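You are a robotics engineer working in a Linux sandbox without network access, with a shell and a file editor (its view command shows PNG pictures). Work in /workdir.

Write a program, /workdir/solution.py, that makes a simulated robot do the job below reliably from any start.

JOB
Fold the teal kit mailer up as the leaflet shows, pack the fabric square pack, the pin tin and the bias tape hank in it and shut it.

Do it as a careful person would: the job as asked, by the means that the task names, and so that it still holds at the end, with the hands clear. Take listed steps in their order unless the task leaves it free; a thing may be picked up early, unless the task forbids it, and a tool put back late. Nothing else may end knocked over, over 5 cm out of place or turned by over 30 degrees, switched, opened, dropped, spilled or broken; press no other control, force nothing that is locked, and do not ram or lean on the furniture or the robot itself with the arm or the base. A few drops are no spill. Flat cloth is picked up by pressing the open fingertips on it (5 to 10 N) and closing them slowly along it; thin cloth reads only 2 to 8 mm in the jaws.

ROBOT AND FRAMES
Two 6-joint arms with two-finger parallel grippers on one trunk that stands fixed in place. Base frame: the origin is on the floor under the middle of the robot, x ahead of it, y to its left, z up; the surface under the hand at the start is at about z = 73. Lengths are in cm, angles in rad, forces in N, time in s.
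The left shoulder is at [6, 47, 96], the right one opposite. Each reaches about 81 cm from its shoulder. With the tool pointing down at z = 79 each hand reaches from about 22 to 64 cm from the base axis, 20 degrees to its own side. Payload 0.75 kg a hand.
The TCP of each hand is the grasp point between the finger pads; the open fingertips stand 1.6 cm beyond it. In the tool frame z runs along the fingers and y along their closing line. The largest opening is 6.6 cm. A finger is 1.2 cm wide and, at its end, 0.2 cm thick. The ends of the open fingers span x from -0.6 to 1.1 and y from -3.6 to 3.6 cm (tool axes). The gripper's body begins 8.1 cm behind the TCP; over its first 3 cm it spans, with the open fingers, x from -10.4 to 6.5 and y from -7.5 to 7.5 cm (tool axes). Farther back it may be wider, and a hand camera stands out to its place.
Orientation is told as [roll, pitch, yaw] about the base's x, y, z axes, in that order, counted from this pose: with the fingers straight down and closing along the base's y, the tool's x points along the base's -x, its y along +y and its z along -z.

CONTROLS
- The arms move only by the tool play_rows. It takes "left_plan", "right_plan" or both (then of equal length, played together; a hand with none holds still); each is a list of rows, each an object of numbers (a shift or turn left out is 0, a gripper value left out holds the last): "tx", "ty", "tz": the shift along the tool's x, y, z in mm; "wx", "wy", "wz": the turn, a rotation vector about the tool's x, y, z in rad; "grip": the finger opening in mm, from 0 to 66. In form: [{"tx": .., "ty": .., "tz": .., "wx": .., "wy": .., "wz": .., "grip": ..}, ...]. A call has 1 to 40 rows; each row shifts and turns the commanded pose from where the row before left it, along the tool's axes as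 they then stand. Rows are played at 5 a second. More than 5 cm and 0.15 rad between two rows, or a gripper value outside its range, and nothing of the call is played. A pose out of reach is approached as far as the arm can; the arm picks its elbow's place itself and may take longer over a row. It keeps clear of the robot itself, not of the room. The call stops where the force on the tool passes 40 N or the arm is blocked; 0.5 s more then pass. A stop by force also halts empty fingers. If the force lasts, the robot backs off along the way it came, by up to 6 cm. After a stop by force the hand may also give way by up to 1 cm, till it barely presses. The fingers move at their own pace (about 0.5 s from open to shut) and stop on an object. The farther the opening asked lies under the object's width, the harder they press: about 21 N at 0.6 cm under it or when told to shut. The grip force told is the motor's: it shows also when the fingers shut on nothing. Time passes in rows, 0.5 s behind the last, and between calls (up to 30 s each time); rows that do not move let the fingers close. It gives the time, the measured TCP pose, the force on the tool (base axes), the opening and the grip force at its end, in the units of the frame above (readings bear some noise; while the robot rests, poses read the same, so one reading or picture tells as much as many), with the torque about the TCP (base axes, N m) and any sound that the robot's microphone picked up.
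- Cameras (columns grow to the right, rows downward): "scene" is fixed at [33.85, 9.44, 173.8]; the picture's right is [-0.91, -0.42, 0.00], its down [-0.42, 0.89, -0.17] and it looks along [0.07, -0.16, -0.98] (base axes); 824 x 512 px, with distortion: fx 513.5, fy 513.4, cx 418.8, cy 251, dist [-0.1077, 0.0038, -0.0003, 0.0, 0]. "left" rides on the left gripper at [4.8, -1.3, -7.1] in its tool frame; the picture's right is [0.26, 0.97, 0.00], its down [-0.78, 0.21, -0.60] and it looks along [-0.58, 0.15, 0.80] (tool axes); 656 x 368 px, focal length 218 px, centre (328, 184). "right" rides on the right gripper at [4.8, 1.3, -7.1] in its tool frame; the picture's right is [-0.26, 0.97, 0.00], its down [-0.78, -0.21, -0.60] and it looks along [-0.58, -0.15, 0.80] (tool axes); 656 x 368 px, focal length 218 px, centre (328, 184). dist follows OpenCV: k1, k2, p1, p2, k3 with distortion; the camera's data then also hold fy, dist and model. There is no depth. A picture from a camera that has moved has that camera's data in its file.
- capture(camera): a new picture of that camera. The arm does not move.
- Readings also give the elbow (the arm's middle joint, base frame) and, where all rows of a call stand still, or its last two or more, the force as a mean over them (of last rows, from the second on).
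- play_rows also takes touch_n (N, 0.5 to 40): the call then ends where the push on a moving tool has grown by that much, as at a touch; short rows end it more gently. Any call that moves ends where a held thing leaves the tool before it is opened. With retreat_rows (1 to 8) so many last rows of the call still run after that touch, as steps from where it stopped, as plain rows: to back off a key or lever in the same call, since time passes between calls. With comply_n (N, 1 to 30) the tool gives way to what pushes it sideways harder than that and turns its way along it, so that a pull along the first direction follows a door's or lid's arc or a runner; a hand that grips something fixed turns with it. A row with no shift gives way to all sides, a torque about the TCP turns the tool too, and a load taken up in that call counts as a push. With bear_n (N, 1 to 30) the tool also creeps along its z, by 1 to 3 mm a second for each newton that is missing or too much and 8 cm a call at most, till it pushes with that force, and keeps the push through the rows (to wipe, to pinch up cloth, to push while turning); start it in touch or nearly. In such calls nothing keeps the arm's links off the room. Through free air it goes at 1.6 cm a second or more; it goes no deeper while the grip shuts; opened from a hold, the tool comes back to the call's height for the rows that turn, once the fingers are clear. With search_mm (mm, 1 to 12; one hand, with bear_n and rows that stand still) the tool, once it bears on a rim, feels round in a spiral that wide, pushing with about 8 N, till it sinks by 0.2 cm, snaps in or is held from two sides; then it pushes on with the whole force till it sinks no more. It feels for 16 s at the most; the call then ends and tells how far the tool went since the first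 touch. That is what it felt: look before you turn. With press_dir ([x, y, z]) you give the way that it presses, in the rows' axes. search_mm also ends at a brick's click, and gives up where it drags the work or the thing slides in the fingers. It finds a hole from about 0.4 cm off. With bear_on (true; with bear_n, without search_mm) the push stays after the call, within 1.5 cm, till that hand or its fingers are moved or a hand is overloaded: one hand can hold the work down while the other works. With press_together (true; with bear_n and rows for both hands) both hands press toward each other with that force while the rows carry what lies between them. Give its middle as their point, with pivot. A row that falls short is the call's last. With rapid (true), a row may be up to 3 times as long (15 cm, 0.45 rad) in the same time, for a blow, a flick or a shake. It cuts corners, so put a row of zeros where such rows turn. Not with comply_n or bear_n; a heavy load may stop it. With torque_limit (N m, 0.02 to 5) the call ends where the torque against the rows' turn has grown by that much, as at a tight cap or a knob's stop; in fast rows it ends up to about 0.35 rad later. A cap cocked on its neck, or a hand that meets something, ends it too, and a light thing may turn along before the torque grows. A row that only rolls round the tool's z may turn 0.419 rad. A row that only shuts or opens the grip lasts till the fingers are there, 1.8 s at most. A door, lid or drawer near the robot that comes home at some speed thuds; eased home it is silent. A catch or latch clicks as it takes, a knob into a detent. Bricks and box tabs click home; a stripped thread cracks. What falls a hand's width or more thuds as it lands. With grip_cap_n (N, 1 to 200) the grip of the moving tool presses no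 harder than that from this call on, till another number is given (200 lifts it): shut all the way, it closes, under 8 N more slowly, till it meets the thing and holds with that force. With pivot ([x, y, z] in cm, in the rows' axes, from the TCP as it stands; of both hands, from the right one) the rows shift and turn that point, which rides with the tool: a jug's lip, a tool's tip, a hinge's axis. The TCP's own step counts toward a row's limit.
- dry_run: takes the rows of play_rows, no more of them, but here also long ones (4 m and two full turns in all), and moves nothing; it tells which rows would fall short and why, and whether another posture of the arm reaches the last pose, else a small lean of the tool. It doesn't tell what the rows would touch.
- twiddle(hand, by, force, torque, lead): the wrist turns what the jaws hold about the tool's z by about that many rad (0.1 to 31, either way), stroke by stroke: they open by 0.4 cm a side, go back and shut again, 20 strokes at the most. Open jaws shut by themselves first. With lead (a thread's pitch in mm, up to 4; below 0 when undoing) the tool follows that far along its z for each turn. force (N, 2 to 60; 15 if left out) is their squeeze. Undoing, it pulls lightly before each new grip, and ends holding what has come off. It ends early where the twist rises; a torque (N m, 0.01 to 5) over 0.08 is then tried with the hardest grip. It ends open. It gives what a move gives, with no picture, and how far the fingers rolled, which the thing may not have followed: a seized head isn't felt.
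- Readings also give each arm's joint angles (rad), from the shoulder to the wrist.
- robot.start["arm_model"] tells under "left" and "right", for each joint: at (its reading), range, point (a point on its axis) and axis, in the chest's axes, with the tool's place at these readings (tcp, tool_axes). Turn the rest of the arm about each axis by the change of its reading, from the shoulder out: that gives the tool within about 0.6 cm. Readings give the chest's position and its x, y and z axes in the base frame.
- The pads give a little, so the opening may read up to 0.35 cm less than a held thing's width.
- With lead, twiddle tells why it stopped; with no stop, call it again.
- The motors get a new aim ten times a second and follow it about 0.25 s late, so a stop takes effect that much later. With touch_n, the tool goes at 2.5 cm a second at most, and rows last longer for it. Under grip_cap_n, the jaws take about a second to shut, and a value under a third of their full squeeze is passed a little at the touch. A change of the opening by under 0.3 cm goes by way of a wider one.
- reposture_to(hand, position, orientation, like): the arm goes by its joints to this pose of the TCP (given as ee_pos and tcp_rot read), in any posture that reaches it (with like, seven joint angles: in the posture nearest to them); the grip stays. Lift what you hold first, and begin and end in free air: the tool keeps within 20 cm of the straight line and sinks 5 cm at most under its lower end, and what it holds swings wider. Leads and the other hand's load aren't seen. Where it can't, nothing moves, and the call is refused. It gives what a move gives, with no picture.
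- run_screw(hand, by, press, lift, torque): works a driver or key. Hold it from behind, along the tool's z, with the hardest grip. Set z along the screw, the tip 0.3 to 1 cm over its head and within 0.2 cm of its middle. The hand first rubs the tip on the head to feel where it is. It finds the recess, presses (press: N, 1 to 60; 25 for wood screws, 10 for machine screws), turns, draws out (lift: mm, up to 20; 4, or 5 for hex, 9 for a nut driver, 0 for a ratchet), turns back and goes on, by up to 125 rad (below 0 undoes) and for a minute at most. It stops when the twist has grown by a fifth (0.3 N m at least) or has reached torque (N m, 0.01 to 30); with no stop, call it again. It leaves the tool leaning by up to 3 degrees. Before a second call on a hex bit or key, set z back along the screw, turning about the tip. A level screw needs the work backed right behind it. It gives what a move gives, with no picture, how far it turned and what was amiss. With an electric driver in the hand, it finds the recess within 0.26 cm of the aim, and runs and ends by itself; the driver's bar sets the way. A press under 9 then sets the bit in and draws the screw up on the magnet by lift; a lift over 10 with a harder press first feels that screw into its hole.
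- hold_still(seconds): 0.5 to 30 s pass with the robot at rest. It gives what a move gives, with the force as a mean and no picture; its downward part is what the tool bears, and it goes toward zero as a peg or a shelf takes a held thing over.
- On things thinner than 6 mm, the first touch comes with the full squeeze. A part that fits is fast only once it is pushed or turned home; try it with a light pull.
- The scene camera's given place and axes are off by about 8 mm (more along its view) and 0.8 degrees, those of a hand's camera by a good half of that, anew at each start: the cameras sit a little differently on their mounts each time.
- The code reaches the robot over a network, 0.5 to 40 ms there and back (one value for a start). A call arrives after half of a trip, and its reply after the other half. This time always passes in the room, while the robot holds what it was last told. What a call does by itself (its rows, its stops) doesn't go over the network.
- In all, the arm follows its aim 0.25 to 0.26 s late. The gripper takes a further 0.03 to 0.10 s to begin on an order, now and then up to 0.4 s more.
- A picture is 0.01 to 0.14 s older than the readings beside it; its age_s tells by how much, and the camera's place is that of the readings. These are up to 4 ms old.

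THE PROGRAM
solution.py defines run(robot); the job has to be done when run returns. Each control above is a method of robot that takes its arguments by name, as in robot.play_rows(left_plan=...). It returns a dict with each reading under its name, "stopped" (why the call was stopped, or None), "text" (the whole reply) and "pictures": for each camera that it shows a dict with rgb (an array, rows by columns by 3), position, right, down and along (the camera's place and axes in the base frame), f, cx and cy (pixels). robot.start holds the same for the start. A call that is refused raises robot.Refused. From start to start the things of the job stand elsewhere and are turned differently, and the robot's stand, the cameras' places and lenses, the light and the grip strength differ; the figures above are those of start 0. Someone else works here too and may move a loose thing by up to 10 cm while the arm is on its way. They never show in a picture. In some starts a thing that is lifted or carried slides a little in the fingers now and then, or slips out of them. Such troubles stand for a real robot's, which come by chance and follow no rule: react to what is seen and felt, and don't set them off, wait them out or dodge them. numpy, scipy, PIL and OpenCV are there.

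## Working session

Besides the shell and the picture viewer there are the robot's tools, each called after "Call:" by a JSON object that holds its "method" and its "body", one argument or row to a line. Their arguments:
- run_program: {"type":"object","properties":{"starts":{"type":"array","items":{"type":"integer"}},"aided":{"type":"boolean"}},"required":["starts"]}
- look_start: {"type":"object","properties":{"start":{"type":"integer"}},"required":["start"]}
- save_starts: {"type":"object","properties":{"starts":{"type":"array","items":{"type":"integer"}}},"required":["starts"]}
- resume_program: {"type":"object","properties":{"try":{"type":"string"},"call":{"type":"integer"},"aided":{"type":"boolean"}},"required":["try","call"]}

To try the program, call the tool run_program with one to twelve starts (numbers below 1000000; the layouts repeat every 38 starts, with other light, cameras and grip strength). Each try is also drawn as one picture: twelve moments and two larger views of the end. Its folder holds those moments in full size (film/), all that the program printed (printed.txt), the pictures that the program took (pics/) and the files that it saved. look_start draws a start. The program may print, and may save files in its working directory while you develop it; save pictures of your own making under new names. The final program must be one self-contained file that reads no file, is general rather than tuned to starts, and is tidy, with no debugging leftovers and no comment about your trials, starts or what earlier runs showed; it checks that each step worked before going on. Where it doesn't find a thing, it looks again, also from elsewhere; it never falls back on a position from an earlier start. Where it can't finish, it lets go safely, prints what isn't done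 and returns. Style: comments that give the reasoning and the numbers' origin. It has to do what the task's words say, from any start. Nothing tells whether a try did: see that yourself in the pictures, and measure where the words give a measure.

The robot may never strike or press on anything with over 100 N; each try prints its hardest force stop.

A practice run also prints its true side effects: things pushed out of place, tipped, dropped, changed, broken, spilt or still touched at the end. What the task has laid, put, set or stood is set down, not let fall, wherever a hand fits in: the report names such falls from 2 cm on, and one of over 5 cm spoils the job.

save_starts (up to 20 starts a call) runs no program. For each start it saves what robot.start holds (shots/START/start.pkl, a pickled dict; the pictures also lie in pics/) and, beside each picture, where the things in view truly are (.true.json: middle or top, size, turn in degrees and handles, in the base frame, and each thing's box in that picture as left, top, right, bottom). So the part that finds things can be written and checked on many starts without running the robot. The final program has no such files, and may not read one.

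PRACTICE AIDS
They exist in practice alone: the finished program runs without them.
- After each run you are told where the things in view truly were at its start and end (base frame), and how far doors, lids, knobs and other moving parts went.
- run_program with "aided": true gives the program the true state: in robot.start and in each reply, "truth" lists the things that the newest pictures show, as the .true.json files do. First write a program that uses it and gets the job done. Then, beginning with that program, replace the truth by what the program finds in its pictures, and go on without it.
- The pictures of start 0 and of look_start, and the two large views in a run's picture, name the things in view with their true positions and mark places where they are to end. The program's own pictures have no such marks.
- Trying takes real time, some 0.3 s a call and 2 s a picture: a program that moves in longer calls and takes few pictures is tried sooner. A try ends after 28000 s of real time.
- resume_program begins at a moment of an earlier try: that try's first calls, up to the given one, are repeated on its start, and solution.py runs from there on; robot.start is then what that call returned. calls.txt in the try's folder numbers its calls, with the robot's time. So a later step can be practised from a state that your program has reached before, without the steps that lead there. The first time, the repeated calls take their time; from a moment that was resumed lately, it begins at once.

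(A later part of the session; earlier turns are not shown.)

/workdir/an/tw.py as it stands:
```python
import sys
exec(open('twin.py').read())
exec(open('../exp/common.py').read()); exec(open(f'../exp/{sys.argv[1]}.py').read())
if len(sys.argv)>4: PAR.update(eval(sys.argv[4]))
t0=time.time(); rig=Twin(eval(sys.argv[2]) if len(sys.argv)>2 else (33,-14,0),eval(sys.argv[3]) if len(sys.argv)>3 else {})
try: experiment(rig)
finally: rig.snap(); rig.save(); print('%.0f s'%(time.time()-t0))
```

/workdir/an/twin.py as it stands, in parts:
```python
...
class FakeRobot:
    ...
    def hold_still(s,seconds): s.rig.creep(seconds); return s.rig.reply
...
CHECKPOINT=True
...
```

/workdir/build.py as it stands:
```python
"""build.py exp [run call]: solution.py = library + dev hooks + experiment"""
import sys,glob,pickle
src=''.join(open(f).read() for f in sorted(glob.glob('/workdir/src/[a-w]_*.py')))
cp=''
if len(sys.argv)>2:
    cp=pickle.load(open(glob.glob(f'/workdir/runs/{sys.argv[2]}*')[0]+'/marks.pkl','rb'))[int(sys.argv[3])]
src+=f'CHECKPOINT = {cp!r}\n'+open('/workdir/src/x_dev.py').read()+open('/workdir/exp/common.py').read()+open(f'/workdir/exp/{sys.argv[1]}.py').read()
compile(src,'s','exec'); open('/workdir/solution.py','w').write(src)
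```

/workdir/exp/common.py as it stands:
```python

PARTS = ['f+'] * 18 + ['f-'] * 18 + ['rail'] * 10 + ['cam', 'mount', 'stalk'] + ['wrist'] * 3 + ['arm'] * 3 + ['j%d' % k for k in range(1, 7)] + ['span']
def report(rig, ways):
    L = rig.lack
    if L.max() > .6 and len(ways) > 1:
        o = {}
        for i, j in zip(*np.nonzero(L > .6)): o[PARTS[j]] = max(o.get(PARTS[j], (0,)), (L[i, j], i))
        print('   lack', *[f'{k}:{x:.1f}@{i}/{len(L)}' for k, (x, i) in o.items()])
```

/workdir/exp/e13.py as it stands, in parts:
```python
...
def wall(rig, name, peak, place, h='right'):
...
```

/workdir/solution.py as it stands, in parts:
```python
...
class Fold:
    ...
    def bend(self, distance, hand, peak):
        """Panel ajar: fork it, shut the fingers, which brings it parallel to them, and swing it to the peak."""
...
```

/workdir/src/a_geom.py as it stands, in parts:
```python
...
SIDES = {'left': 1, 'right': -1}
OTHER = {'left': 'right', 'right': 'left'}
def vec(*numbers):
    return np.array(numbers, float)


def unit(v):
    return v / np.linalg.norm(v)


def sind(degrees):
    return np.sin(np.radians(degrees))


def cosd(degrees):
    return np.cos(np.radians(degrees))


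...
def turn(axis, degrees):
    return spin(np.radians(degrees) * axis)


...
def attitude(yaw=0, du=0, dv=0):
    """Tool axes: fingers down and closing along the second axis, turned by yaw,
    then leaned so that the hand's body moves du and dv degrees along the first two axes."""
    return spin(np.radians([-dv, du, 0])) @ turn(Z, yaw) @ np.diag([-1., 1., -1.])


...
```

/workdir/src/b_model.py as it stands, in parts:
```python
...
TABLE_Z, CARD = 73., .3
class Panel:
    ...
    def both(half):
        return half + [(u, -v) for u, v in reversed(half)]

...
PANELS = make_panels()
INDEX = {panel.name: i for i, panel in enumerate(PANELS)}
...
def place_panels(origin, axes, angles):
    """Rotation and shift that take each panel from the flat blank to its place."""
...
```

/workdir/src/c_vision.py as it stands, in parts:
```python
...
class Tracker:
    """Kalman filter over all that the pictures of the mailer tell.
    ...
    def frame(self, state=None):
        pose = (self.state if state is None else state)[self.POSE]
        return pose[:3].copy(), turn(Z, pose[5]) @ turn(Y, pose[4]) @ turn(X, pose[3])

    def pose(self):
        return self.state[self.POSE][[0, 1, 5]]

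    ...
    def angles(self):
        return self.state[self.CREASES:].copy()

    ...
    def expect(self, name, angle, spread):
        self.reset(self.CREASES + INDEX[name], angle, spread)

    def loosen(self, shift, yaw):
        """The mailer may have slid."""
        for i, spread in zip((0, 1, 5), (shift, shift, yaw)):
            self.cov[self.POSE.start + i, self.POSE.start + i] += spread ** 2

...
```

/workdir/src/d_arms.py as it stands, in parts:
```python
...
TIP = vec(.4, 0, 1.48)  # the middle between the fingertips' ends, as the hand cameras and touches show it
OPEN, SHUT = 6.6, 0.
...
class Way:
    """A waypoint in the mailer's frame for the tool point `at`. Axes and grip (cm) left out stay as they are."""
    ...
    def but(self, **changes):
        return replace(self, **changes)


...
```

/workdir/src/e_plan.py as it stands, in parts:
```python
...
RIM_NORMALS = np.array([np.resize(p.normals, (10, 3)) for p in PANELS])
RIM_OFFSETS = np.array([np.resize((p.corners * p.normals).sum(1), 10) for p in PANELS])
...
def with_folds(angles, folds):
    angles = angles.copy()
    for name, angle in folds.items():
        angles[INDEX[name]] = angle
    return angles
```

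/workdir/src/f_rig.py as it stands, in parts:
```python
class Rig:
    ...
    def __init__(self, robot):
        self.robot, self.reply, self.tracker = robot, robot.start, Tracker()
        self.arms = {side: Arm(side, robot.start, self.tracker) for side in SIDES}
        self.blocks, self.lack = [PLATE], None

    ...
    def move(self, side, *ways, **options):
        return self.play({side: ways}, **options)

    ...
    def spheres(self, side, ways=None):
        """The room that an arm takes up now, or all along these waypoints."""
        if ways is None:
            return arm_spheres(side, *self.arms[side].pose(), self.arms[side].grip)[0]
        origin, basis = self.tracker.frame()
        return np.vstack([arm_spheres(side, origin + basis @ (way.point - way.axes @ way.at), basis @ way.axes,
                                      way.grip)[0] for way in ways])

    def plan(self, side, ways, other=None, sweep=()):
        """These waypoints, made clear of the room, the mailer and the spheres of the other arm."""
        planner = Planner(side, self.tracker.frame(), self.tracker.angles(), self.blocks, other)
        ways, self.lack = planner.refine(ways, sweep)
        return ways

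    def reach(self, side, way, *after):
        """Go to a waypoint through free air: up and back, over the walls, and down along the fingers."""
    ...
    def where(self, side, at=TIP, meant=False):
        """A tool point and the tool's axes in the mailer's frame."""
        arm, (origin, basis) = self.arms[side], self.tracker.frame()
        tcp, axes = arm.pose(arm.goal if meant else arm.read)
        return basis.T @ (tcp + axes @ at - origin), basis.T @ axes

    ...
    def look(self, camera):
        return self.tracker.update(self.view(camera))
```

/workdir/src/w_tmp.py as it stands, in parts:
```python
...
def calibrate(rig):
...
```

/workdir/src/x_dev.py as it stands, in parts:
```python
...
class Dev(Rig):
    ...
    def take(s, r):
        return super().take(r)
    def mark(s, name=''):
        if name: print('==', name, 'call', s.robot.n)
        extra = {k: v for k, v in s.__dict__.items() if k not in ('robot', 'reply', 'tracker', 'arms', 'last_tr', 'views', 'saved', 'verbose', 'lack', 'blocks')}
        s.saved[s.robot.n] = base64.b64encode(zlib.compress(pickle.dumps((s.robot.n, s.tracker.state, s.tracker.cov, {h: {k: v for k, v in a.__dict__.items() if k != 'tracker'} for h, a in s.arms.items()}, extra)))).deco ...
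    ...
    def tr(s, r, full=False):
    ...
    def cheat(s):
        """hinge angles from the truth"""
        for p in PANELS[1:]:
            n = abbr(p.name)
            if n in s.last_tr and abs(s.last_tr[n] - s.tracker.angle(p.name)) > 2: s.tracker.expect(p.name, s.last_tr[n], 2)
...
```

```bash
cd /workdir; cp src/g_fold.py exp/old_fold.py; cat > src/g_fold.py <<'E'
# ---------------------------------------------------------------- fingers on panels

WIDE = 6.2  # an opening that leaves the fingers room to give either way


def finger(sign, grip):
    """The end of one finger's pad; with sign 0, the middle between both."""
    return TIP + Y * sign * grip / 2


def tip_drop(axes):
    """How far the lowest corner of a fingertip, 1.2 by 0.2 cm, lies under its middle."""
    return .55 * abs(axes[2, 0]) + .2 * abs(axes[2, 1])


def rest_after(peak):
    """Where a crease comes to rest after being bent to this angle, as measured on ears and walls."""
    return max(0., .6 * (peak - 16.5))


def between(first, last, step):
    return np.linspace(first, last, 2 + int(abs(last - first) / step))


def spot(rig, name, flat, folds={}):
    """A point of a panel and the panel's axes in the mailer's frame, with some creases changed."""
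    rotations, shifts = place_panels(np.zeros(3), np.eye(3), with_folds(rig.tracker.angles(), folds))
    return rotations[INDEX[name]] @ vec(*flat) + shifts[INDEX[name]], rotations[INDEX[name]]


def drawn_back(way, distance):
    return way.but(point=way.point - distance * way.axes[:, 2], push=(0, 0, 0))


def graze(rig, way, name, flat, gap=0.):
    """The waypoint whose working finger, with its tip over this point of a panel, lies against its outer face."""
    point, axes = spot(rig, name, (*flat, 0), way.folds)
    depth = np.arange(0, 6.6, .1)[:, None]
    outline = np.vstack([np.hstack([k * (.55 + .34 * depth), sign * (.2 + .4 * depth), -depth])
                         for k in (1, -1) for sign in ((np.sign(way.at[1]), 0) if way.at[1] else (1, -1))])
    outline = outline @ way.axes.T @ axes
    over = ((outline + (*flat, 0)) @ RIM_NORMALS[INDEX[name]].T - RIM_OFFSETS[INDEX[name]]).max(1) < 0
    return way.but(point=point - (outline[over | (np.tile(depth[:, 0], 4) == 0), 2].max() + gap) * axes[:, 2])


def push_ways(rig, side, name, table, driven=None, grip=SHUT, sign=0):
    """A fingertip goes behind a panel, takes it round to a peak angle and lets it come back.
    Each row of the table gives an angle of the driven crease, the point of the panel, and the hand's attitude."""
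    driven, table = driven or name, np.array(table, float)
    start, peak = rig.tracker.angle(driven), table[-1, 0]
    rest = max(start, rest_after(peak))
    steps = [(start, 1.), *((angle, 0.) for angle in (*between(start, peak, 12), *between(peak, rest, 20)[1:])), (rest, 1.)]
    rows = [[np.interp(angle, table[:, 0], column) for column in table.T[1:]] for angle, _ in steps]
    ways = [Way((0, 0, 0), attitude(*row[2:]), grip, finger(sign, grip), folds={driven: angle}, touching=(name,))
            for (angle, _), row in zip(steps, rows)]
    for planned in (False, True):
        ways = rig.plan(side, ways, rig.spheres(OTHER[side])) if planned else ways
        ways = [graze(rig, way, name, row[:2], gap) for way, row, (_, gap) in zip(ways, rows, steps)]
    return [drawn_back(ways[0], 4), *ways, drawn_back(ways[-1], 5)]


def follow(rig, side, ways):
    rig.reach(side, ways[0])
    for first in range(1, len(ways), rig.chunk):
        rig.move(side, *ways[first:first + rig.chunk], step=1.2, free=first + rig.chunk >= len(ways))


def let_go(rig, side, grip=None, distance=3.):
    point, axes = rig.where(side, meant=True)
    rig.move(side, Way(point), *[Way(point, grip=grip)] * 3, Way(point - distance * axes[:, 2]), step=1.2, free=True)


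def lift(rig, side, name, along, yaw, width, tilt=52):
    """Raise a panel that lies flat or nearly so. One fingertip presses on the crease, the other finger closes
    on the panel's cut edge, and the hand tilts about the crease. Friction takes the edge along."""
    panel, start = PANELS[INDEX[name]], rig.tracker.angle(name)
    ajar = start > 10
    # On a flat panel the outer tip must reach down to the table; an edge that is ajar stands higher on its pad.
    level, setback = (0., .35) if ajar else (-np.degrees(CARD / width), .1)
    span = width * cosd(start) + setback + .15 * ajar
    point = panel.hinge + along * np.abs(panel.axis) - setback * panel.outward + CARD / 2 * Z
    inner = -np.sign(attitude(yaw)[:, 1] @ panel.outward)

    def way(angle, grip, opening, press):
        return Way(point, turn(panel.axis, angle) @ attitude(yaw), grip, finger(inner, opening), -press * Z)

    opening = min(OPEN, span + .7)
    down = way(level, opening, opening, 0)
    rig.reach(side, drawn_back(down, 2 + width * sind(start)), drawn_back(down, .6))
    rig.move(side, down, down.but(push=-13 * Z), step=.4)
    back = rest_after(start + tilt) - start + 5
    rig.move(side, *[way(level, SHUT, span, 13)] * 6, grip_cap_n=12 if ajar else 8)
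    rig.move(side, *[way(angle, SHUT, span, 13) for angle in (*between(level, tilt, 5), *between(tilt, back, 10))])
    end = way(back, OPEN, OPEN, 0)
    rig.move(side, drawn_back(end, .3), drawn_back(end, .3), drawn_back(end, 5), grip_cap_n=200, free=True)


def moved_with(rig, way, pose):
    """Where a waypoint gets to, in the mailer's present frame, if it rides with the mailer to this pose."""
    origin, basis = rig.tracker.frame()
    rotation = basis.T @ turn(Z, pose[2])
    return way.but(point=basis.T @ (vec(*pose[:2], origin[2]) - origin) + rotation @ way.point, axes=rotation @ way.axes)


def carry(rig, side, way, pose):
    """Slide the mailer to a pose, by a hand that has hold of it at this waypoint."""
    start = rig.tracker.pose()
    rig.move(side, *[moved_with(rig, way, start + share * (pose - start)) for share in np.linspace(0, 1, 7)[1:]], step=1)
    rig.tracker.state[Tracker.POSE.start + np.array([0, 1, 5])] = pose


def drag(rig, pose):
    """The pads grip the card better than the table does, so two fingertips on the base take the blank along."""
    way = Way((0, -3, CARD), attitude(), WIDE)
    rig.reach('right', drawn_back(way, 1))
    rig.move('right', way, way.but(push=-10 * Z), step=.5)
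    carry(rig, 'right', way.but(push=-10 * Z), vec(*pose))
    let_go(rig, 'right')


def hold_flap(rig):
    """Two left fingertips press the left flap down, just beyond where the ears land when the walls fold over."""
    axes = attitude(-90, 0, 28)
    way = Way((0, 15.3, CARD + tip_drop(axes)), axes, WIDE)
    rig.reach('left', drawn_back(way, 5), drawn_back(way, 1))
    rig.move('left', way, way.but(push=-20 * Z), step=.5)


def wall_grip(side):
    s = SIDES[side]
    return Way((-5.65, 3 * s, 3.6), attitude(-90 * s, 0, 30 * s), SHUT, push=-8 * Z, folds={'front': 90}, touching=('front',))


def hold_wall(rig, side):
    """Pinch the front wall from above. That holds the mailer down and still, and keeps the wall upright."""
    way = wall_grip(side)
    fork = way.but(point=way.point - 2.5 * cosd(rig.tracker.angle('front')) * X, grip=4., push=(0, 0, 0))
    rig.reach(side, drawn_back(fork, 5.5))
    rig.move(side, fork, *[way.but(grip=grip, push=(0, 0, 0)) for grip in (2.5, 1.2, SHUT, SHUT)], way, step=1.2)


def back_wall_ways(rig):
    """The back wall has no free edge, so the finger hooks under the right wing and takes the lid over."""
    return push_ways(rig, 'right', 'right wing', [(20, 18.7, -11.3, 90, 0, -58), (60, 18.7, -11.3, 90, 12, -52),
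                                                  (100, 18.7, -11, 90, 15, -42), (170, 17.5, -10, 90, 10, -25)], 'back')


def front_wall_ways(rig):
    return push_ways(rig, 'right', 'front', [(35, -10.9, 0, 90, 0, -10), (90, -10.3, 0, 90, -5, -10),
                                             (167, -10.3, 0, 90, -22, -10)], grip=3.6, sign=1)


def ear_ways(rig, side, wall):
    s = SIDES[side]
    if wall == 'front':
        table = [(0, -9, 13, -90, -8, 35), (70, -9, 13, -70, -5, 35), (135, -9, 13, -40, 5, 35)]
    else:
        table = [(0, 6.7, 13.1, -90, 27, 35), (50, 6.7, 13.1, -70, 18, 35), (80, 7.5, 13.1, -55, 0, 38), (135, 7.7, 13.1, -55, -22, 35)]
    return push_ways(rig, side, f'{side} {wall} ear', [(a, u, s * v, s * yaw, du, s * dv) for a, u, v, yaw, du, dv in table])


# ---------------------------------------------------------------- the rolled side walls

class Roll:
    """The side flap is a chain of three panels: outer wall, top strip and inner wall."""
    LENGTH = 5.97  # of the inner wall

    def __init__(self, rig, side, yaw=180, slant=-14):
        self.rig, self.side, self.s = rig, side, SIDES[side]
        self.names = tuple(f'{side} {part}' for part in ('outer', 'top', 'inner'))
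        self.upright = turn(Y, slant) @ attitude(yaw)
        self.inside = -np.sign(self.upright[1, 1]) * self.s  # which finger is the nearer to the mailer's middle

    def way(self, angles, distance, lean, grip, sign=0, height=0., press=0.):
        """A fingertip at this distance along the inner wall and this height off its middle plane."""
        folds = dict(zip(self.names, angles))
        point = spot(self.rig, self.names[2], (0, self.s * (16.4 + distance), CARD / 2 + height), folds)[0]
        return Way(point, turn(X, -self.s * lean) @ self.upright, grip, finger(sign, grip), -press * Z, folds, self.names)

    def crease_ways(self, peak=138, raised=92):
        """A fresh crease is four times as stiff as a bent one, so the outer and the inner crease are each
        bent on their own first. Otherwise the first to give would take all the bend."""
        start = self.rig.tracker.angle(self.names[2])
        hand = min(90, start + 40)

        def closing(angle, room=0.):
            grip = CARD + (self.LENGTH - 4.2) * sind(hand - angle) + 2 * room
            return self.way((0, 0, angle), 4.2, 90 - hand, grip, self.inside, CARD / 2 + room)

        def pinched(outer, total, distance=4.2, press=0.):
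            return self.way((outer, 0, total - outer), distance, 90 - total, SHUT, press=press)

        def pushing(angle):
            grip = CARD + (self.LENGTH - 4.2) * sind(angle - 90) + np.interp(angle, (90, 105), (.2, .8))
            return self.way((0, 0, angle), 4.2, 0, grip, -self.inside, -CARD / 2 - .1 * sind(angle - 90))

        rest = rest_after(raised)
        end = pinched(rest, 90, 3.6).but(grip=3.5)
        return [drawn_back(closing(start, .7), 5), closing(start, .7), *map(closing, between(start, hand, 8)),
                *(pinched(0, angle, press=3) for angle in (hand, *between(hand, 90, 10))),
                *map(pushing, (*between(90, peak, 8), *between(peak, 90, 20))),
                pinched(0, 90, 3.6).but(grip=1.), *[pinched(0, 90, 3.6)] * 2,
                *(pinched(angle, 90, 3.6) for angle in (*between(0, raised, 12), *between(raised, rest, 20))),
                end, end, drawn_back(end, 5)]

    def fork(self, angles, distance, lean, gap=0., room=0.):
        """One fingertip on the inner wall's back, the other finger behind the outer wall."""
        way = self.way(angles, distance, lean, WIDE, self.inside, -CARD / 2 - .1 - gap)
        corners = [spot(self.rig, name, (0, self.s * v, CARD / 2), way.folds)[0]
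                   for name, v in zip(self.names, (9.3, 15.65, 16.4))]
        profile = np.vstack([np.linspace(*corners[:2], 60), corners[2]]) - way.point
        along = unit(way.axes[:, 2] * [0, 1, 1])
        widths = -self.inside * profile[profile @ along < 0] @ way.axes[:, 1]
        grip = min(WIDE, widths.max(initial=0) + CARD / 2 + room) if len(widths) else WIDE
        return way.but(grip=grip, at=finger(self.inside, grip))

    def roll_ways(self):
        outer, top, inner = map(self.rig.tracker.angle, self.names)
        return [self.fork(*row) for row in (
            ((outer, top, inner), 4.3, 45, 2, 3), ((outer, top, inner), 4.3, 45, .3, 3), ((58, 3, 75), 4.3, 45, 0, 3),
            ((66, 5, 88), 4.3, 45, 0, 1.5), ((75, 6, 100), 4.3, 38), ((83, 8, 114), 4.2, 20), ((87, 16, 129), 4.2, 5),
            ((88, 45, 118), 4, 0), ((89, 75, 103), 3.5, 0))]
E
sed -i 's/^        self.blocks, self.lack = \[PLATE\], None/        self.blocks, self.lack = [PLATE], None\n\n    chunk = 40/' src/f_rig.py
cat >> exp/common.py <<'E'
def see(rig, shift=.4, yaw=2):
    rig.cheat(); rig.tracker.loosen(shift, yaw); rig.look('scene')
def park(rig, side):
    s = SIDES[side]; o, B = rig.tracker.frame()
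    rig.reach(side, Way(B.T @ (vec(30, 42 * s if s < 0 else 30, 96) - o), B.T @ attitude(), OPEN))
E
cat > exp/e19.py <<'E'
def experiment(rig):
    rig.verbose = False; R = 'right'
    if not CHECKPOINT: calibrate(rig)
    rig.verbose = True; rig.chunk = 5
    lift(rig, R, 'back', -10.5, 90, 6.); park(rig, R); see(rig)
    drag(rig, (36, -18, 0)); park(rig, R); see(rig, 1.5, 5)
    for k in range(2): lift(rig, R, 'front', -4, 90, 6.2); see(rig)
    for side in SIDES:
        for k in range(2): lift(rig, R, side + ' inner', 0, 0, 5.97); see(rig)
    park(rig, R); see(rig); rig.mark('lifted')
    hold_flap(rig); follow(rig, R, back_wall_ways(rig)); see(rig); rig.mark('back')
    follow(rig, R, front_wall_ways(rig)); let_go(rig, 'left'); park(rig, 'left'); see(rig); rig.mark('front')
E
cd an; python tw.py e19 "(38.2,-12.3,-12)" "{}" "dict(mu_table=.27)" | cut -c1-150
```

```text
1 r 5.6,-10.5,0.9 F -0,0,-0 |38.2 -12.3 -0.0 y-12 t0|  
2 r 5.6,-10.5,0.3 F -0,0,13  r.f>RO r.f>table 
3 r 6.0,-10.5,0.3 F 5,-0,13  r.f>RBE r.f>table 
4 r 5.7,-10.5,0.2 F 1,-0,11 B=25 RBE=17  r.f>RBE r.f>RO r.f>table 
5 r 3.4,-10.5,4.7 F -0,0,-0 B=15 LO=3 RBE=14 RO=-6 |36.5 -11.6 2.8 y-17 t10|  r.f>RBE r.f>RO 
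6 r -1.8,-30.8,23.1 F 0,-0,-0 LO=0 RBE=3 RO=0 |42.0 -21.3 0.2 y-58 t2|  CARD>plate r.f>RBE r.f>RO 
7 r 0.0,-3.0,1.3 F -0,-0,-0 |42.0 -21.3 0.0 y-58 t0|  
8 r -0.0,-3.0,0.3 F -0,-0,10  r.f>B 
9 r -3.1,-4.9,0.3 F 3,1,10 |39.8 -19.7 -0.0 y-50 t0|  r.f>B 
10 r 0.0,-3.0,3.3 F -0,0,0  r.f>B 
11 r -6.0,-24.0,23.1 F -0,-0,-0  
12 r -5.6,-4.0,0.9 F 0,-0,-0  
13 r -5.6,-4.0,0.3 F 0,-0,13  r.f>B r.f>table 
14 r -6.0,-4.0,0.3 F -4,-0,13  r.f>F r.f>table 
15 r -5.8,-4.0,0.5 F -3,-0,15 F=29  r.f>F r.f>table 
16 r -3.3,-4.0,4.7 F 0,0,0 F=22  r.f>B r.f>F 
17 r -5.3,-4.0,0.9 F -0,-0,-0  
18 r -5.3,-4.0,0.3 F -0,0,13  r.f>B 
19 r -5.4,-4.0,0.3 F -1,-0,13  r.f>B r.f>F 
20 r -5.4,-4.0,0.5 F -1,-0,15 F=43  r.f>B r.f>F 
21 r -3.8,-4.0,5.0 F 0,0,0 F=35 |40.1 -20.1 -0.0 y-50 t0|  r.f>B 
   lack j2:2.7@13/14 j3:4.2@13/14 span:4.9@13/14
22 r -0.1,12.7,1.0 F 0,-0,-0   r:LIMIT j2 -20
23 r -0.1,13.0,0.6 F -0,-2,15 |41.0 -19.0 0.0 y-51 t0|  r.f>LI  r:LIMIT j2 -20
24 r -0.1,13.0,0.5 F -0,3,14 |38.9 -21.2 0.0 y-50 t0|  r.f>LI  r:LIMIT j2 -20
25 r 0.0,16.3,-1.0 F 0,-0,0 |38.5 -21.6 -0.0 y-50 t0|  r.f>LI  r:LIMIT j4 -25 r:PITCH -13
26 r -0.0,14.1,4.7 F 0,-0,0 |36.9 -23.4 -0.0 y-49 t0|  r.f>LI 
   lack j2:1.0@5/6 j3:0.9@5/6
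27 r 0.0,16.3,0.9 F -0,-0,-0   r:LIMIT j1 -2
28 r 0.0,16.3,0.3 F -0,-0,13  r.f>LT r.f>table  r:LIMIT j1 -3
29 r -0.0,16.8,0.3 F -0,5,13  r.f>LI r.f>table  r:LIMIT j1 -2
30 r -0.0,16.6,0.4 F -0,3,14 LI=29  r.f>LI r.f>table  r:LIMIT j4 -32 r:PITCH -20
31 r -0.0,14.1,4.7 F 0,-0,0 LI=22 |36.7 -23.6 0.0 y-49 t0|  r.f>LI r.f>LT 
   lack f-:2.3@15/16 rail:0.8@15/16
32 r 1.5,-15.2,3.7 F 16,13,29  r.f>plate  r:LIMIT j4 -1 r:PITCH 10 r:PLATE 0.0
33 r 1.7,-15.1,1.2 F 18,13,23  r.f>plate r.rail>plate  r:LIMIT j4 -3 r:PITCH 8 r:PLATE 0.0
34 r 1.0,-15.9,1.2 F 11,5,23  r.rail>plate  r:LIMIT j4 -3 r:PITCH 9 r:PLATE 0.0
35 r 0.0,-16.3,-1.0 F 0,0,0 |37.0 -23.4 -0.0 y-49 t0|  r.f>RI r.rail>plate  r:LIMIT j4 -3 r:PITCH 9 r:PLATE 0.0
36 r -0.0,-14.1,4.7 F 0,0,0 |39.2 -22.0 -0.0 y-50 t0|  r.f>RI 
   lack rail:0.8@5/6
37 r 0.4,-16.1,1.6 F 4,3,7  r.f>plate r.rail>plate  r:PLATE 0.0
38 r 0.4,-16.3,1.3 F 4,1,24  r.f>plate r.rail>plate  r:LIMIT j4 1 r:PLATE 0.0
39 r 0.3,-16.6,1.3 F 3,-2,24  r.rail>plate  r:LIMIT j4 1 r:PLATE 0.0
40 r 0.0,-16.3,-1.0 F 0,0,0 |39.6 -21.7 -0.0 y-51 t0|  r.f>RI r.rail>plate  r:LIMIT j4 1 r:PLATE 0.0
41 r -0.0,-14.1,4.7 F 0,0,0 |41.8 -20.4 -0.0 y-52 t0|  r.f>RI 
42 r 9.8,-22.6,23.1 F -0,-0,-0  
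== lifted
   lack j2:2.6@25/26 j3:4.2@25/26 span:17.1@25/26
43 l -15.4,13.3,2.0 F 0,-0,-0   l:LIMIT j2 -20
44 l -15.7,12.9,1.1 F -1,1,19 LT=-6 LI=8 |40.5 -19.9 0.1 y-45 t1|  l.f>LI  l:LIMIT j2 -20
   lack f+:1.0@0/20 f-:1.0@0/20
45 r 20.9,-12.7,0.1 F 7,-7,12 B=11  l.f>LI r.f>RW r.f>table 
46 r 16.8,-11.4,7.8 F 1,-1,0 B=25 LI=11 RW=4 |40.6 -19.9 1.9 y-45 t7|  l.f>LI r.f>RW r.f>table 
47 r 1.9,-10.9,12.5 F -0,0,-0 B=15 LI=8 RW=-0 |40.6 -20.0 0.1 y-45 t1|  l.f>LI r.f>RW 
48 r -5.9,-10.0,2.8 F -0,0,-0  l.f>LI 
49 r 7.1,-11.1,13.2 F 0,0,0  l.f>LI 
50 r 8.3,-14.5,16.6 F 0,-0,0  l.f>LI 
== back
51 r -11.7,-1.0,5.3 F 0,0,-0  l.f>LI 
52 r -7.9,-0.1,4.6 F -2,-1,0 F=67  l.f>LI r.f>F 
53 r -3.0,-0.1,3.9 F -2,-1,1 F=74 |43.8 -22.7 0.0 y-31 t0|  l.f>LI l.f>LO r.f>F 
54 r -3.0,-0.1,3.8 F -1,-1,-1 F=68 LT=-4 LI=4 |44.4 -23.1 0.6 y-29 t3|  l.f>LI l.f>LO r.f>F 
55 r -7.2,-0.9,9.7 F -0,-0,0 F=35 |44.3 -23.0 -0.0 y-29 t0|  l.f>LI l.f>LO r.f>F 
56 l -12.4,16.7,3.9 F 0,0,0 LT=-0 LI=22 |33.5 -12.9 0.0 y-26 t0|  l.f>LI  l:LIMIT j2 -20
   lack j2:2.2@0/21 j3:3.1@0/21 span:1.2@0/21
57 l -42.7,28.0,23.0 F 0,0,-0  
== front
109 s
```

```bash
cd /workdir; python - <<'E'
s=open('src/g_fold.py').read()
s=s.replace("def lift(rig, side, name, along, yaw, width, tilt=52):","def lift(rig, side, name, along, yaw, width, inset=.1, tilt=52):")
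s=s.replace("else (-np.degrees(CARD / width), .1)","else (-np.degrees(CARD / width), inset)")
s=s.replace("down.but(push=-13 * Z)","down.but(push=-16 * Z)").replace("SHUT, span, 13)","SHUT, span, 16)").replace("12 if ajar else 8","12 if ajar else 9")
open('src/g_fold.py','w').write(s)
s=open('exp/e19.py').read()
s=s.replace("lift(rig, R, 'back', -10.5, 90, 6.)","lift(rig, R, 'back', -8.6, 77, 6.3, -.35)")
open('exp/e19.py','w').write(s)
E
cd an; python tw.py e19 "(38.2,-12.3,-12)" "{}" "dict(mu_table=.27)" | cut -c1-130 | awk 'NR<=10 || NR>=40 || /LIMIT|PLATE|lack/'
```

```text
1 r 6.0,-8.6,0.9 F -0,0,-0 |38.2 -12.3 -0.0 y-12 t0|  
2 r 6.0,-8.6,0.3 F -0,-0,16  r.f>B r.f>table 
3 r 6.5,-8.7,0.3 F 5,-1,16 |38.4 -12.4 -0.0 y-11 t0|  r.f>B r.f>RBE r.f>table 
4 r 6.3,-8.7,0.5 F 3,-1,18 B=28  r.f>B r.f>RBE r.f>table 
5 r 3.8,-8.6,4.7 F -0,0,0 B=15 |38.4 -12.1 0.0 y-13 t0|  r.f>B 
6 r -1.8,-30.8,23.1 F 0,-0,-0  
7 r -0.0,-3.0,1.3 F 0,0,-0  
8 r -0.0,-3.0,0.3 F -0,-0,10  r.f>B 
9 r -0.3,-8.9,0.3 F 0,3,10 |36.5 -16.7 -0.0 y-4 t0|  r.f>B 
10 r 0.0,-3.0,3.3 F -0,-0,0  r.f>B 
12 r -5.6,-4.0,0.9 F 0,-0,-0   r:PLATE 1.2
13 r -5.6,-4.0,0.3 F 0,-0,16  r.f>B r.f>table  r:PLATE 1.2
14 r -6.0,-4.0,0.3 F -5,-0,16  r.f>F r.f>table  r:PLATE 1.4
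15 r -5.9,-4.0,0.5 F -4,-0,17 F=29  r.f>F r.f>table  r:PLATE 1.4
17 r -5.3,-4.0,0.9 F -0,-0,-0   r:PLATE 2.1
18 r -5.3,-4.0,0.3 F -0,0,15  r.f>B  r:PLATE 2.1
19 r -5.4,-4.0,0.3 F -1,-0,16  r.f>F  r:PLATE 2.3
20 r -5.4,-4.0,0.4 F -1,-0,16 F=42  r.f>B r.f>F  r:PLATE 2.3
   lack j2:2.1@13/14 j3:3.0@13/14 span:1.2@13/14
22 r -0.0,16.3,0.9 F 0,-0,-0   r:LIMIT j2 -14
23 r 0.0,16.3,0.3 F -0,-0,16  r.f>LT r.f>table  r:LIMIT j2 -14
24 r -0.1,16.7,0.3 F -0,6,16  r.f>LI r.f>table  r:LIMIT j2 -8
25 r -0.0,16.6,0.4 F -0,4,17 LI=29  r.f>LI r.f>table  r:LIMIT j2 -8
27 r -0.0,16.0,0.9 F 0,0,-0   r:LIMIT j1 0
28 r -0.0,16.0,0.3 F -0,0,15  r.f>LT  r:LIMIT j1 -0
29 r 0.0,16.2,0.4 F 0,2,16  r.f>LI  r:LIMIT j1 1
30 r 0.0,16.2,0.5 F 0,2,17 LI=44  r.f>LI r.f>LT  r:LIMIT j1 1
39 r -0.0,-16.2,0.3 F -0,-2,16  r.f>RI r.f>RT 
40 r -0.0,-16.2,0.5 F -0,-2,17 RI=43  r.f>RI r.f>RT 
41 r -0.0,-14.6,5.0 F 0,0,0 RI=36 |37.3 -16.8 -0.0 y-4 t0|  r.f>RT 
42 r -5.6,-25.6,23.1 F -0,-0,-0  
== lifted
43 l 0.0,15.8,1.5 F -0,-0,-0  
44 l 0.0,15.3,0.5 F -0,0,20  l.f>LT 
   lack f+:0.9@0/20 f-:0.9@0/20
45 r 20.9,-13.7,0.1 F 6,-13,12 B=11 L=-5 RW=-4 |36.9 -16.6 -0.0 y-4 t0|  l.f>LT r.f>RW r.f>table 
46 r 16.5,-11.4,8.1 F 1,-1,0 B=40 L=6 RW=5  l.f>LT r.f>RW r.f>table 
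47 r 2.0,-11.0,12.5 F 2,-2,1 B=97 LW=-4 RW=13 |36.5 -16.7 0.1 y-6 t0|  l.f>LT l.mount>LW r.f>RW 
48 r -5.9,-10.0,2.8 F -0,0,-0 B=49 L=0 LW=-0 RW=30 |36.3 -16.7 -0.0 y-7 t0|  l.f>LT l.mount>LW r.f>RW 
49 r 7.1,-11.1,13.2 F 0,-0,0 B=41  l.f>LT 
50 r 8.3,-14.5,16.7 F 0,-0,0  l.f>LT 
== back
51 r -11.5,-0.3,5.1 F 0,0,-0  l.f>LT 
52 r -8.2,0.0,4.4 F -2,0,-1 F=66  l.f>LT r.f>F  r:PLATE 0.8
53 r -3.6,-0.0,4.4 F -2,-0,3 F=116  l.f>LT r.f>F 
54 r -2.1,-0.0,3.4 F -2,-0,5 F=139 LFE=-3 RFE=-3  l.f>LT r.f>F 
55 r -7.2,-0.9,9.7 F -0,-0,0 F=75 LFE=-0 RFE=-0  l.f>LT r.f>F 
56 l 0.1,16.7,3.2 F -0,0,0  l.f>LT 
57 l -11.8,45.7,23.0 F -0,-0,-0  
== front
116 s
```

```bash
cd /workdir; python - <<'E'
s=open('src/g_fold.py').read()
s=s.replace("inset=.1, tilt=52):","inset=.1, tilt=52, slant=0):")
s=s.replace("""    point = panel.hinge + along * np.abs(panel.axis) - setback * panel.outward + CARD / 2 * Z
""","""    upright = turn(Y, slant) @ attitude(yaw)
    point = panel.hinge + along * np.abs(panel.axis) - setback * panel.outward + (CARD / 2 + tip_drop(upright)) * Z
""").replace("turn(panel.axis, angle) @ attitude(yaw), grip","turn(panel.axis, angle) @ upright, grip")
s=s.replace("""    axes = attitude(-90, 0, 28)
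    way = Way((0, 15.3,""","""    axes = attitude(90, 0, 31)
    way = Way((0, 15.7,""")
s=s.replace("(20, 18.7, -11.3, 90, 0, -58), (60, 18.7, -11.3, 90, 12, -52),\n                                                  (100, 18.7, -11, 90, 15, -42)","(25, 18.7, -11.8, 90, 0, -65), (60, 18.7, -11.3, 90, 18, -52),\n                                                  (100, 18.7, -11, 90, 25, -35)")
open('src/g_fold.py','w').write(s)
E
cat > exp/e19.py <<'E'
def lifts(rig, name, *a, **k):
    for n in range(3):
        if rig.tracker.angle(name) > 26: break
        rig.verbose = False; lift(rig, 'right', name, *a, **k); rig.cheat(); rig.verbose = True; see(rig)
def experiment(rig):
    rig.verbose = False; R = 'right'
    if not CHECKPOINT: calibrate(rig)
    rig.verbose = True; rig.chunk = 5
    lifts(rig, 'back', -8.6, 77, 6.3, -.35); park(rig, R); see(rig)
    drag(rig, (37, -19, 0)); park(rig, R); see(rig, 1.5, 5); rig.mark('dragged')
    lifts(rig, 'front', -4, 90, 6.2)
    lifts(rig, 'left inner', 0, 0, 5.97, slant=-20); lifts(rig, 'right inner', 0, 0, 5.97)
    park(rig, R); see(rig); rig.mark('lifted')
    hold_flap(rig); follow(rig, R, back_wall_ways(rig)); see(rig); rig.mark('back')
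    follow(rig, R, front_wall_ways(rig)); let_go(rig, 'left'); park(rig, 'left'); see(rig); rig.mark('front')
E
cd an; python tw.py e19 "(38.2,-12.3,-12)" "{}" "dict(mu_table=.27)" | cut -c1-130; cd ..; python build.py e19 033 20
```

```text
16 r 2.2,-32.4,23.1 F 0,-0,-0 B=16 |39.1 -10.9 0.0 y-20 t0|  
17 r 0.0,-3.0,1.3 F -0,0,-0  
18 r -0.0,-3.0,0.3 F -0,-0,10  r.f>B 
19 r 1.8,-10.9,0.3 F -0,3,10 |37.6 -16.9 -0.0 y-8 t0|  r.f>B 
20 r -0.0,-3.0,3.3 F 0,-0,0  r.f>B 
21 r -7.0,-23.0,23.1 F -0,-0,-0  
== dragged
22 r -5.6,-4.0,0.9 F 0,-0,-0   r:PLATE 2.0
23 r -5.6,-4.0,0.3 F 0,-0,16  r.f>B r.f>table  r:PLATE 2.1
24 r -6.0,-4.0,0.3 F -5,-0,16  r.f>F r.f>table  r:PLATE 2.2
25 r -5.9,-4.0,0.5 F -4,-0,17 F=29  r.f>F r.f>table  r:PLATE 2.2
33 r -0.0,16.3,0.5 F -0,-0,16 F=35 |38.2 -17.1 -0.0 y-7 t0|  r.f>LT r.f>table  r:LIMIT j1 1
35 r -0.0,16.6,0.6 F -0,3,17 LI=29  r.f>LI r.f>table  r:LIMIT j4 -33 r:PITCH -22
40 r -0.0,16.2,0.7 F -0,2,18 LI=44  r.f>LI r.f>LT  r:LIMIT j5 -111 r:PITCH -32
41 r -1.7,14.7,4.9 F -0,-0,0 LI=36 |38.2 -17.7 -0.0 y-7 t0|  r.f>LT  r:LIMIT j5 -93 r:PITCH -35
42 r -0.0,-16.3,0.9 F 0,0,-0   r:LIMIT j5 -92 r:PITCH -46
43 r 0.0,-16.3,0.3 F -0,0,16  r.f>RT r.f>table  r:LIMIT j4 -39 r:PITCH -27
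44 r -0.0,-16.9,0.3 F -0,-6,16 |38.2 -18.0 -0.0 y-7 t0|  r.f>RI r.f>table  r:LIMIT j4 -38 r:PITCH -27
45 r -0.0,-16.6,0.4 F -0,-4,17 RI=29  r.f>RI r.f>table  r:LIMIT j4 -92 r:PITCH -81
46 r -0.0,-14.1,4.7 F 0,0,0 RI=22 |38.3 -17.4 -0.0 y-7 t0|  r.f>RT  r:LIMIT j4 -74 r:PITCH -62
47 r 0.0,-16.0,0.9 F -0,-0,-0   r:LIMIT j4 -72 r:PITCH -61
48 r 0.0,-16.0,0.3 F 0,-0,15  r.f>RT  r:LIMIT j4 -41 r:PITCH -29
49 r -0.0,-16.2,0.3 F -0,-2,16  r.f>RI  r:LIMIT j4 -41 r:PITCH -29
50 r -0.0,-16.2,0.5 F -0,-2,18 RI=43  r.f>RI r.f>RT  r:LIMIT j4 -93 r:PITCH -82
51 r -0.0,-14.6,5.0 F 0,0,0 RI=36 |38.4 -17.1 -0.0 y-7 t0|  r.f>RT  r:LIMIT j4 -65 r:PITCH -54
52 r -5.3,-25.8,23.1 F -0,-0,-0   r:LIMIT j4 -97 r:PITCH -86
== lifted
53 l 0.0,16.2,1.5 F -0,-0,-0  
54 l -0.0,15.7,0.5 F -0,0,20  l.f>LT 
55 r 19.6,-14.8,1.0 F -0,0,-0  l.f>LT  r:LIMIT j4 -97 r:PITCH -86
56 r 16.0,-11.5,8.6 F 1,-1,-0 B=37 L=4 LO=4 RW=7 |38.6 -17.1 1.3 y-6 t6|  l.f>LT r.f>RW r.f>table  r:LIMIT j4 -85 r:PITCH -74
57 r 1.8,-11.0,12.4 F 1,-2,0 B=107 LBE=-7 RW=13  l.f>LT r.f>RW  r:LIMIT j4 -88 r:PITCH -77
58 r -5.7,-10.1,3.2 F 2,-1,4 F=25 B=140 L=45 LO=-0 RBE=-4 RW=19 |38.2 -17.0 -0.0 y-8 t0|  l.f>LT r.f>RW  r:LIMIT j4 -79 r:PITCH -6
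59 r 6.8,-11.1,13.2 F 0,-0,0 F=35 B=76 L=18 LBE=-0 RBE=0 RW=2  l.f>LT r.f>RW  r:LIMIT j4 -88 r:PITCH -77
60 r 8.7,-14.1,16.7 F 0,-0,0 B=72  l.f>LT  r:LIMIT j4 -96 r:PITCH -84
== back
61 r -11.8,-0.6,5.3 F 0,0,-0  l.f>LT  r:LIMIT j4 -104 r:PITCH -93
62 r -8.2,-0.0,4.4 F -2,-0,-0 F=64  l.f>LT r.f>F  r:LIMIT j4 -41 r:PITCH -30 r:PLATE 1.6
63 r -3.6,0.0,4.5 F -2,0,3 F=115 |38.6 -17.2 -0.0 y-6 t0|  l.f>LT r.f>F  r:LIMIT j4 -42 r:PITCH -31
64 r -2.0,0.0,3.3 F -2,0,5 F=139 LFE=-3 RFE=-3  l.f>LT r.f>F  r:LIMIT j3 -51 r:PITCH -24
65 r -7.2,-0.9,9.7 F -0,-0,0 F=75 LFE=-0 RFE=-0  l.f>LT r.f>F  r:LIMIT j4 -50 r:PITCH -38
66 l 0.0,17.3,3.1 F -0,0,0  l.f>LT 
67 l -14.2,45.6,23.0 F -0,-0,-0  
== front
108 s
```

```bash
cd /workdir; cat > exp/e20.py <<'E'
def experiment(rig):
    R = 'right'; rig.cheat(); rig.look('scene')
    hold_flap(rig); ways = front_wall_ways(rig)
    rig.reach(R, ways[0]); rig.move(R, *ways[1:6], step=1.2)
    for w in ways[6:12]: rig.move(R, w, step=1.2); print('   meant', w.folds)
    rig.move(R, *ways[12:], step=1.2); let_go(rig, 'left'); park(rig, 'left'); see(rig); rig.mark('front')
    drag(rig, (37, -19, 0)); park(rig, R); see(rig, 1.5, 5); rig.mark('dragged')
    lift(rig, R, 'back', -8.6, 77, 6.3, -.35, tilt=30); see(rig)
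E
python build.py e20 046 63
```

```text
(no output)
```

Call:
{"method": "resume_program", "body": {
  "try": "046_start12",
  "call": 63,
  "aided": true
}}

```text
start 12: the program ran to its end; ended at 167 s after 27 calls; force stops 0; side effects: none; picture: runs/052_start12/film.png
truly, at the start (base frame, cm): teal kit mailer middle [38.2, -12.3, 73.1], turned -102.0 degrees; fabric square pack middle [55.6, 26.0, 74.2], turned 121.0 degrees; teal kit mailer inside top [38.6, -12.4, 73.3], turned -102.0 degrees; pin tin middle [48.5, 22.8, 74.2], turned 112.0 degrees; bias tape hank middle [42.2, 18.7, 74.2], turned 120.0 degrees; teal kit mailer front wall middle [29.6, -10.5, 73.1], turned to 0.0 degrees (shut 90.0, open 0.0); notions tray middle [49.0, 22.6, 73.6], turned 117.0 degrees; teal kit mailer left front ear middle [32.1, 0.7, 73.1], turned to -0.0 degrees (shut 90.0, open 0.0); teal kit mailer left outer wall middle [40.8, -0.1, 73.1], turned to -0.0 degrees (shut 90.0, open 0.0); teal kit mailer right front ear middle [27.3, -21.7, 73.1], turned to -0.0 degrees (shut 90.0, open 0.0); teal kit mailer left inner wall middle [42.3, 6.6, 73.1], turned to 0.0 degrees (shut 90.0, open 0.0); teal kit mailer back wall middle [46.8, -14.2, 73.1], turned to -0.0 degrees (shut 90.0, open 0.0); teal kit mailer right outer wall middle [35.5, -24.6, 73.1], turned to -0.0 degrees (shut 90.0, open 0.0); teal kit mailer left wall top middle [41.6, 3.3, 73.1], turned to 0.0 degrees (shut 90.0, open 0.0); teal kit mailer left back ear middle [49.1, -2.9, 73.1], turned to 0.0 degrees (shut 90.0, open 0.0); teal kit mailer right wall top middle [34.8, -28.0, 73.1], turned to 0.0 degrees (shut 90.0, open 0.0)
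truly, at the end (base frame, cm): teal kit mailer middle [38.7, -17.1, 73.5], turned -98.0 degrees; fabric square pack middle [55.6, 26.0, 74.2], turned 121.0 degrees; teal kit mailer inside top [39.1, -17.1, 73.7], turned -98.0 degrees; pin tin middle [48.5, 22.8, 74.2], turned 112.0 degrees; bias tape hank middle [42.2, 18.7, 74.2], turned 120.0 degrees; teal kit mailer right back ear middle [45.7, -29.6, 73.2], turned to 2.1 degrees (shut 90.0, open 0.0); teal kit mailer right outer wall middle [37.0, -29.5, 73.6], turned to 0.8 degrees (shut 90.0, open 0.0); teal kit mailer back wall middle [47.5, -18.3, 73.2], turned to 3.9 degrees (shut 90.0, open 0.0); teal kit mailer right lid wing middle [54.6, -29.9, 73.2], turned to 0.1 degrees (shut 90.0, open 0.0); teal kit mailer right wall top middle [36.6, -32.9, 73.6], turned to -0.0 degrees (shut 90.0, open 0.0); teal kit mailer right front ear middle [31.0, -27.6, 76.9], turned to -3.0 degrees (shut 90.0, open 0.0); teal kit mailer right inner wall middle [36.1, -36.3, 73.7], turned to -0.0 degrees (shut 90.0, open 0.0); teal kit mailer lid middle [56.0, -19.5, 73.2], turned to -0.1 degrees (shut 90.0, open 0.0); teal kit mailer front wall middle [32.7, -16.2, 77.0], turned to 78.0 degrees (shut 90.0, open 0.0); teal kit mailer tuck flap middle [64.2, -20.6, 73.2], turned to 0.1 degrees (shut 90.0, open 0.0); teal kit mailer left back ear middle [48.9, -6.9, 73.2], turned to 0.5 degrees (shut 90.0, open 0.0)
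truly, parts that move: teal kit mailer front wall turns from 90 (shut) to 0 (open) degrees: 0 at the start, 0 to 144.3 on the way, 78 at the end; teal kit mailer left front ear turns from 90 (shut) to 0 (open) degrees: -0 at the start, -12.8 to -0 on the way, -3 at the end; teal kit mailer left outer wall turns from 90 (shut) to 0 (open) degrees: -0 at the start, -0.1 to 0.2 on the way, 0.1 at the end; teal kit mailer right front ear turns from 90 (shut) to 0 (open) degrees: -0 at the start, -3 to -0 on the way, -3 at the end; teal kit mailer left inner wall turns from 90 (shut) to 0 (open) degrees: 0 at the start, -0.1 to 1.1 on the way, 0.6 at the end; teal kit mailer back wall turns from 90 (shut) to 0 (open) degrees: -0 at the start, -0 to 3.9 on the way, 3.9 at the end; teal kit mailer right outer wall turns from 90 (shut) to 0 (open) degrees: -0 at the start, -0 to 1.3 on the way, 0.8 at the end; teal kit mailer left wall top turns from 90 (shut) to 0 (open) degrees: 0 at the start, -1 to 0 on the way, -0.6 at the end
64 look s 278 1.00 [ 38.1 -11.3 -12.4] F=70 / |38.2 -11.6 0.1 y-13 t0| F=70 
65 l 0.4,16.2,1.5 e 0.4,0.0,0.1 F -10,5,4 g6.18 
66 l 0.3,15.9,0.5 e 0.3,0.2,-0.1 F 3,-0,24 g6.18 
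67 r -8.9,-0.9,8.2 e 0.1,-0.2,0.0 F -0,2,4 g3.60 H 2,-2,25 
68 r -5.4,0.3,4.6 e -0.6,0.3,-0.2 F -4,-7,4 g3.59 H 3,-1,23 F=96 
69 r -4.5,0.4,4.4 e -0.5,0.4,-0.1 F -1,1,5 g3.59 H 3,-1,24 F=108 
   meant {'front': np.float64(113.35223560334404)}
70 r -3.9,0.4,4.0 e -0.7,0.4,-0.1 F -2,-1,6 g3.60 H 3,-1,24 F=118 
   meant {'front': np.float64(124.08178848267524)}
71 r -3.3,0.5,3.5 e -0.8,0.5,-0.1 F -1,1,6 g3.60 H 2,-1,24 F=130 
   meant {'front': np.float64(134.81134136200643)}
72 r -2.8,0.5,3.2 e -0.9,0.5,0.2 F -3,-1,11 g3.67 H 2,-2,23 F=137 LFE=-2 
   meant {'front': np.float64(145.5408942413376)}
73 r -2.5,0.5,2.9 e -1.1,0.5,0.7 F -9,-8,22 g3.67 H 3,-1,24 F=141 LFE=-6 
   meant {'front': np.float64(156.2704471206688)}
74 r -1.9,0.7,2.7 e -0.8,0.7,1.3 F -10,-11,29 g3.61 H 3,-1,25 |38.8 -11.5 0.0 y-11 t0| F=144 LFE=-13 
   meant {'front': np.float64(167.0)}
75 r -7.5,-0.5,9.4 e -0.3,0.4,-0.3 F 3,8,-5 g3.61 H 2,1,25 F=79 LFE=-3 
76 l -0.1,17.2,3.2 e -0.1,-0.1,0.0 F 11,-6,-6 g6.20 |38.8 -11.7 0.1 y-11 t0| 
77 l -16.8,38.8,22.9 e 0.0,0.1,-0.1 F 0,-0,3 g6.57 
78 look s 250 0.91 [ 38.7 -11.4 -10.7] F=79 LFE=-3 / |38.8 -11.7 0.1 y-11 t0| F=79 LFE=-3 
== front call 78
79 r -0.2,-2.9,1.2 e -0.2,0.1,-0.1 F -1,0,3 g6.18 
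80 r -0.3,-3.0,0.4 e -0.3,0.0,0.1 F -6,-8,24 g6.12 
81 r 0.0,-9.8,0.5 e -0.3,0.9,0.2 F 3,10,7 g6.12 |37.8 -17.1 0.0 y-4 t0| 
82 r 0.2,-2.8,3.3 e 0.2,0.2,-0.0 F -2,-0,-6 g6.18 |37.9 -17.4 0.1 y-3 t0| 
83 r -7.2,-22.9,23.1 e -0.1,0.1,0.1 F 2,0,5 g6.60 
84 look s 329 0.98 [ 37.8 -17.2  -3.2] F=81 LFE=-3 / |37.9 -17.4 0.1 y-3 t0| RFE=-3 F=78 
== dragged call 84
85 r 6.0,-8.6,0.8 e -0.0,0.0,-0.1 F -1,-1,6 g6.56 
86 r 6.1,-8.6,0.5 e 0.1,0.0,0.2 F -2,-2,27 g6.57 
87 r 6.2,-8.6,0.5 e 0.2,-0.0,0.2 F 7,2,13 g6.08 |38.2 -17.4 0.1 y-4 t0| 
88 r 5.1,-8.3,0.2 e -0.9,0.3,-0.1 F -16,-5,29 g3.61 |38.7 -17.1 0.4 y-7 t4| RBE=2 B=4 
89 r 5.0,-8.7,5.2 e 0.1,-0.1,-0.0 F 7,6,-4 g6.60 
90 look s 222 0.74 [ 38.8 -16.9  -7.5] F=80 LFE=-3 RFE=-3 RBE=2 / |38.7 -17.1 0.4 y-8 t4| RBE=2 B=4 RFE=-3 F=78
```

```bash
cd /workdir; cat > exp/e21.py <<'E'
def experiment(rig):
    R = 'right'; rig.tracker.expect('front', 70, 1); ways = front_wall_ways(rig)
    for k in range(2):
        for n in range(2): rig.take(rig.robot.hold_still(seconds=30)); print('held', rig.tr(rig.reply, True))
        rig.move(R, *ways[7:0:-1], step=1.2); rig.look('scene')
        rig.take(rig.robot.hold_still(seconds=30)); rig.look('scene')
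        if k == 0: rig.move(R, *ways[2:9], step=1.2)
    rig.move(R, ways[0]); lift(rig, R, 'back', -10.5, 90, 6.02, .15, tilt=56); see(rig)
E
python build.py e21 052 71
```

```text
(no output)
```

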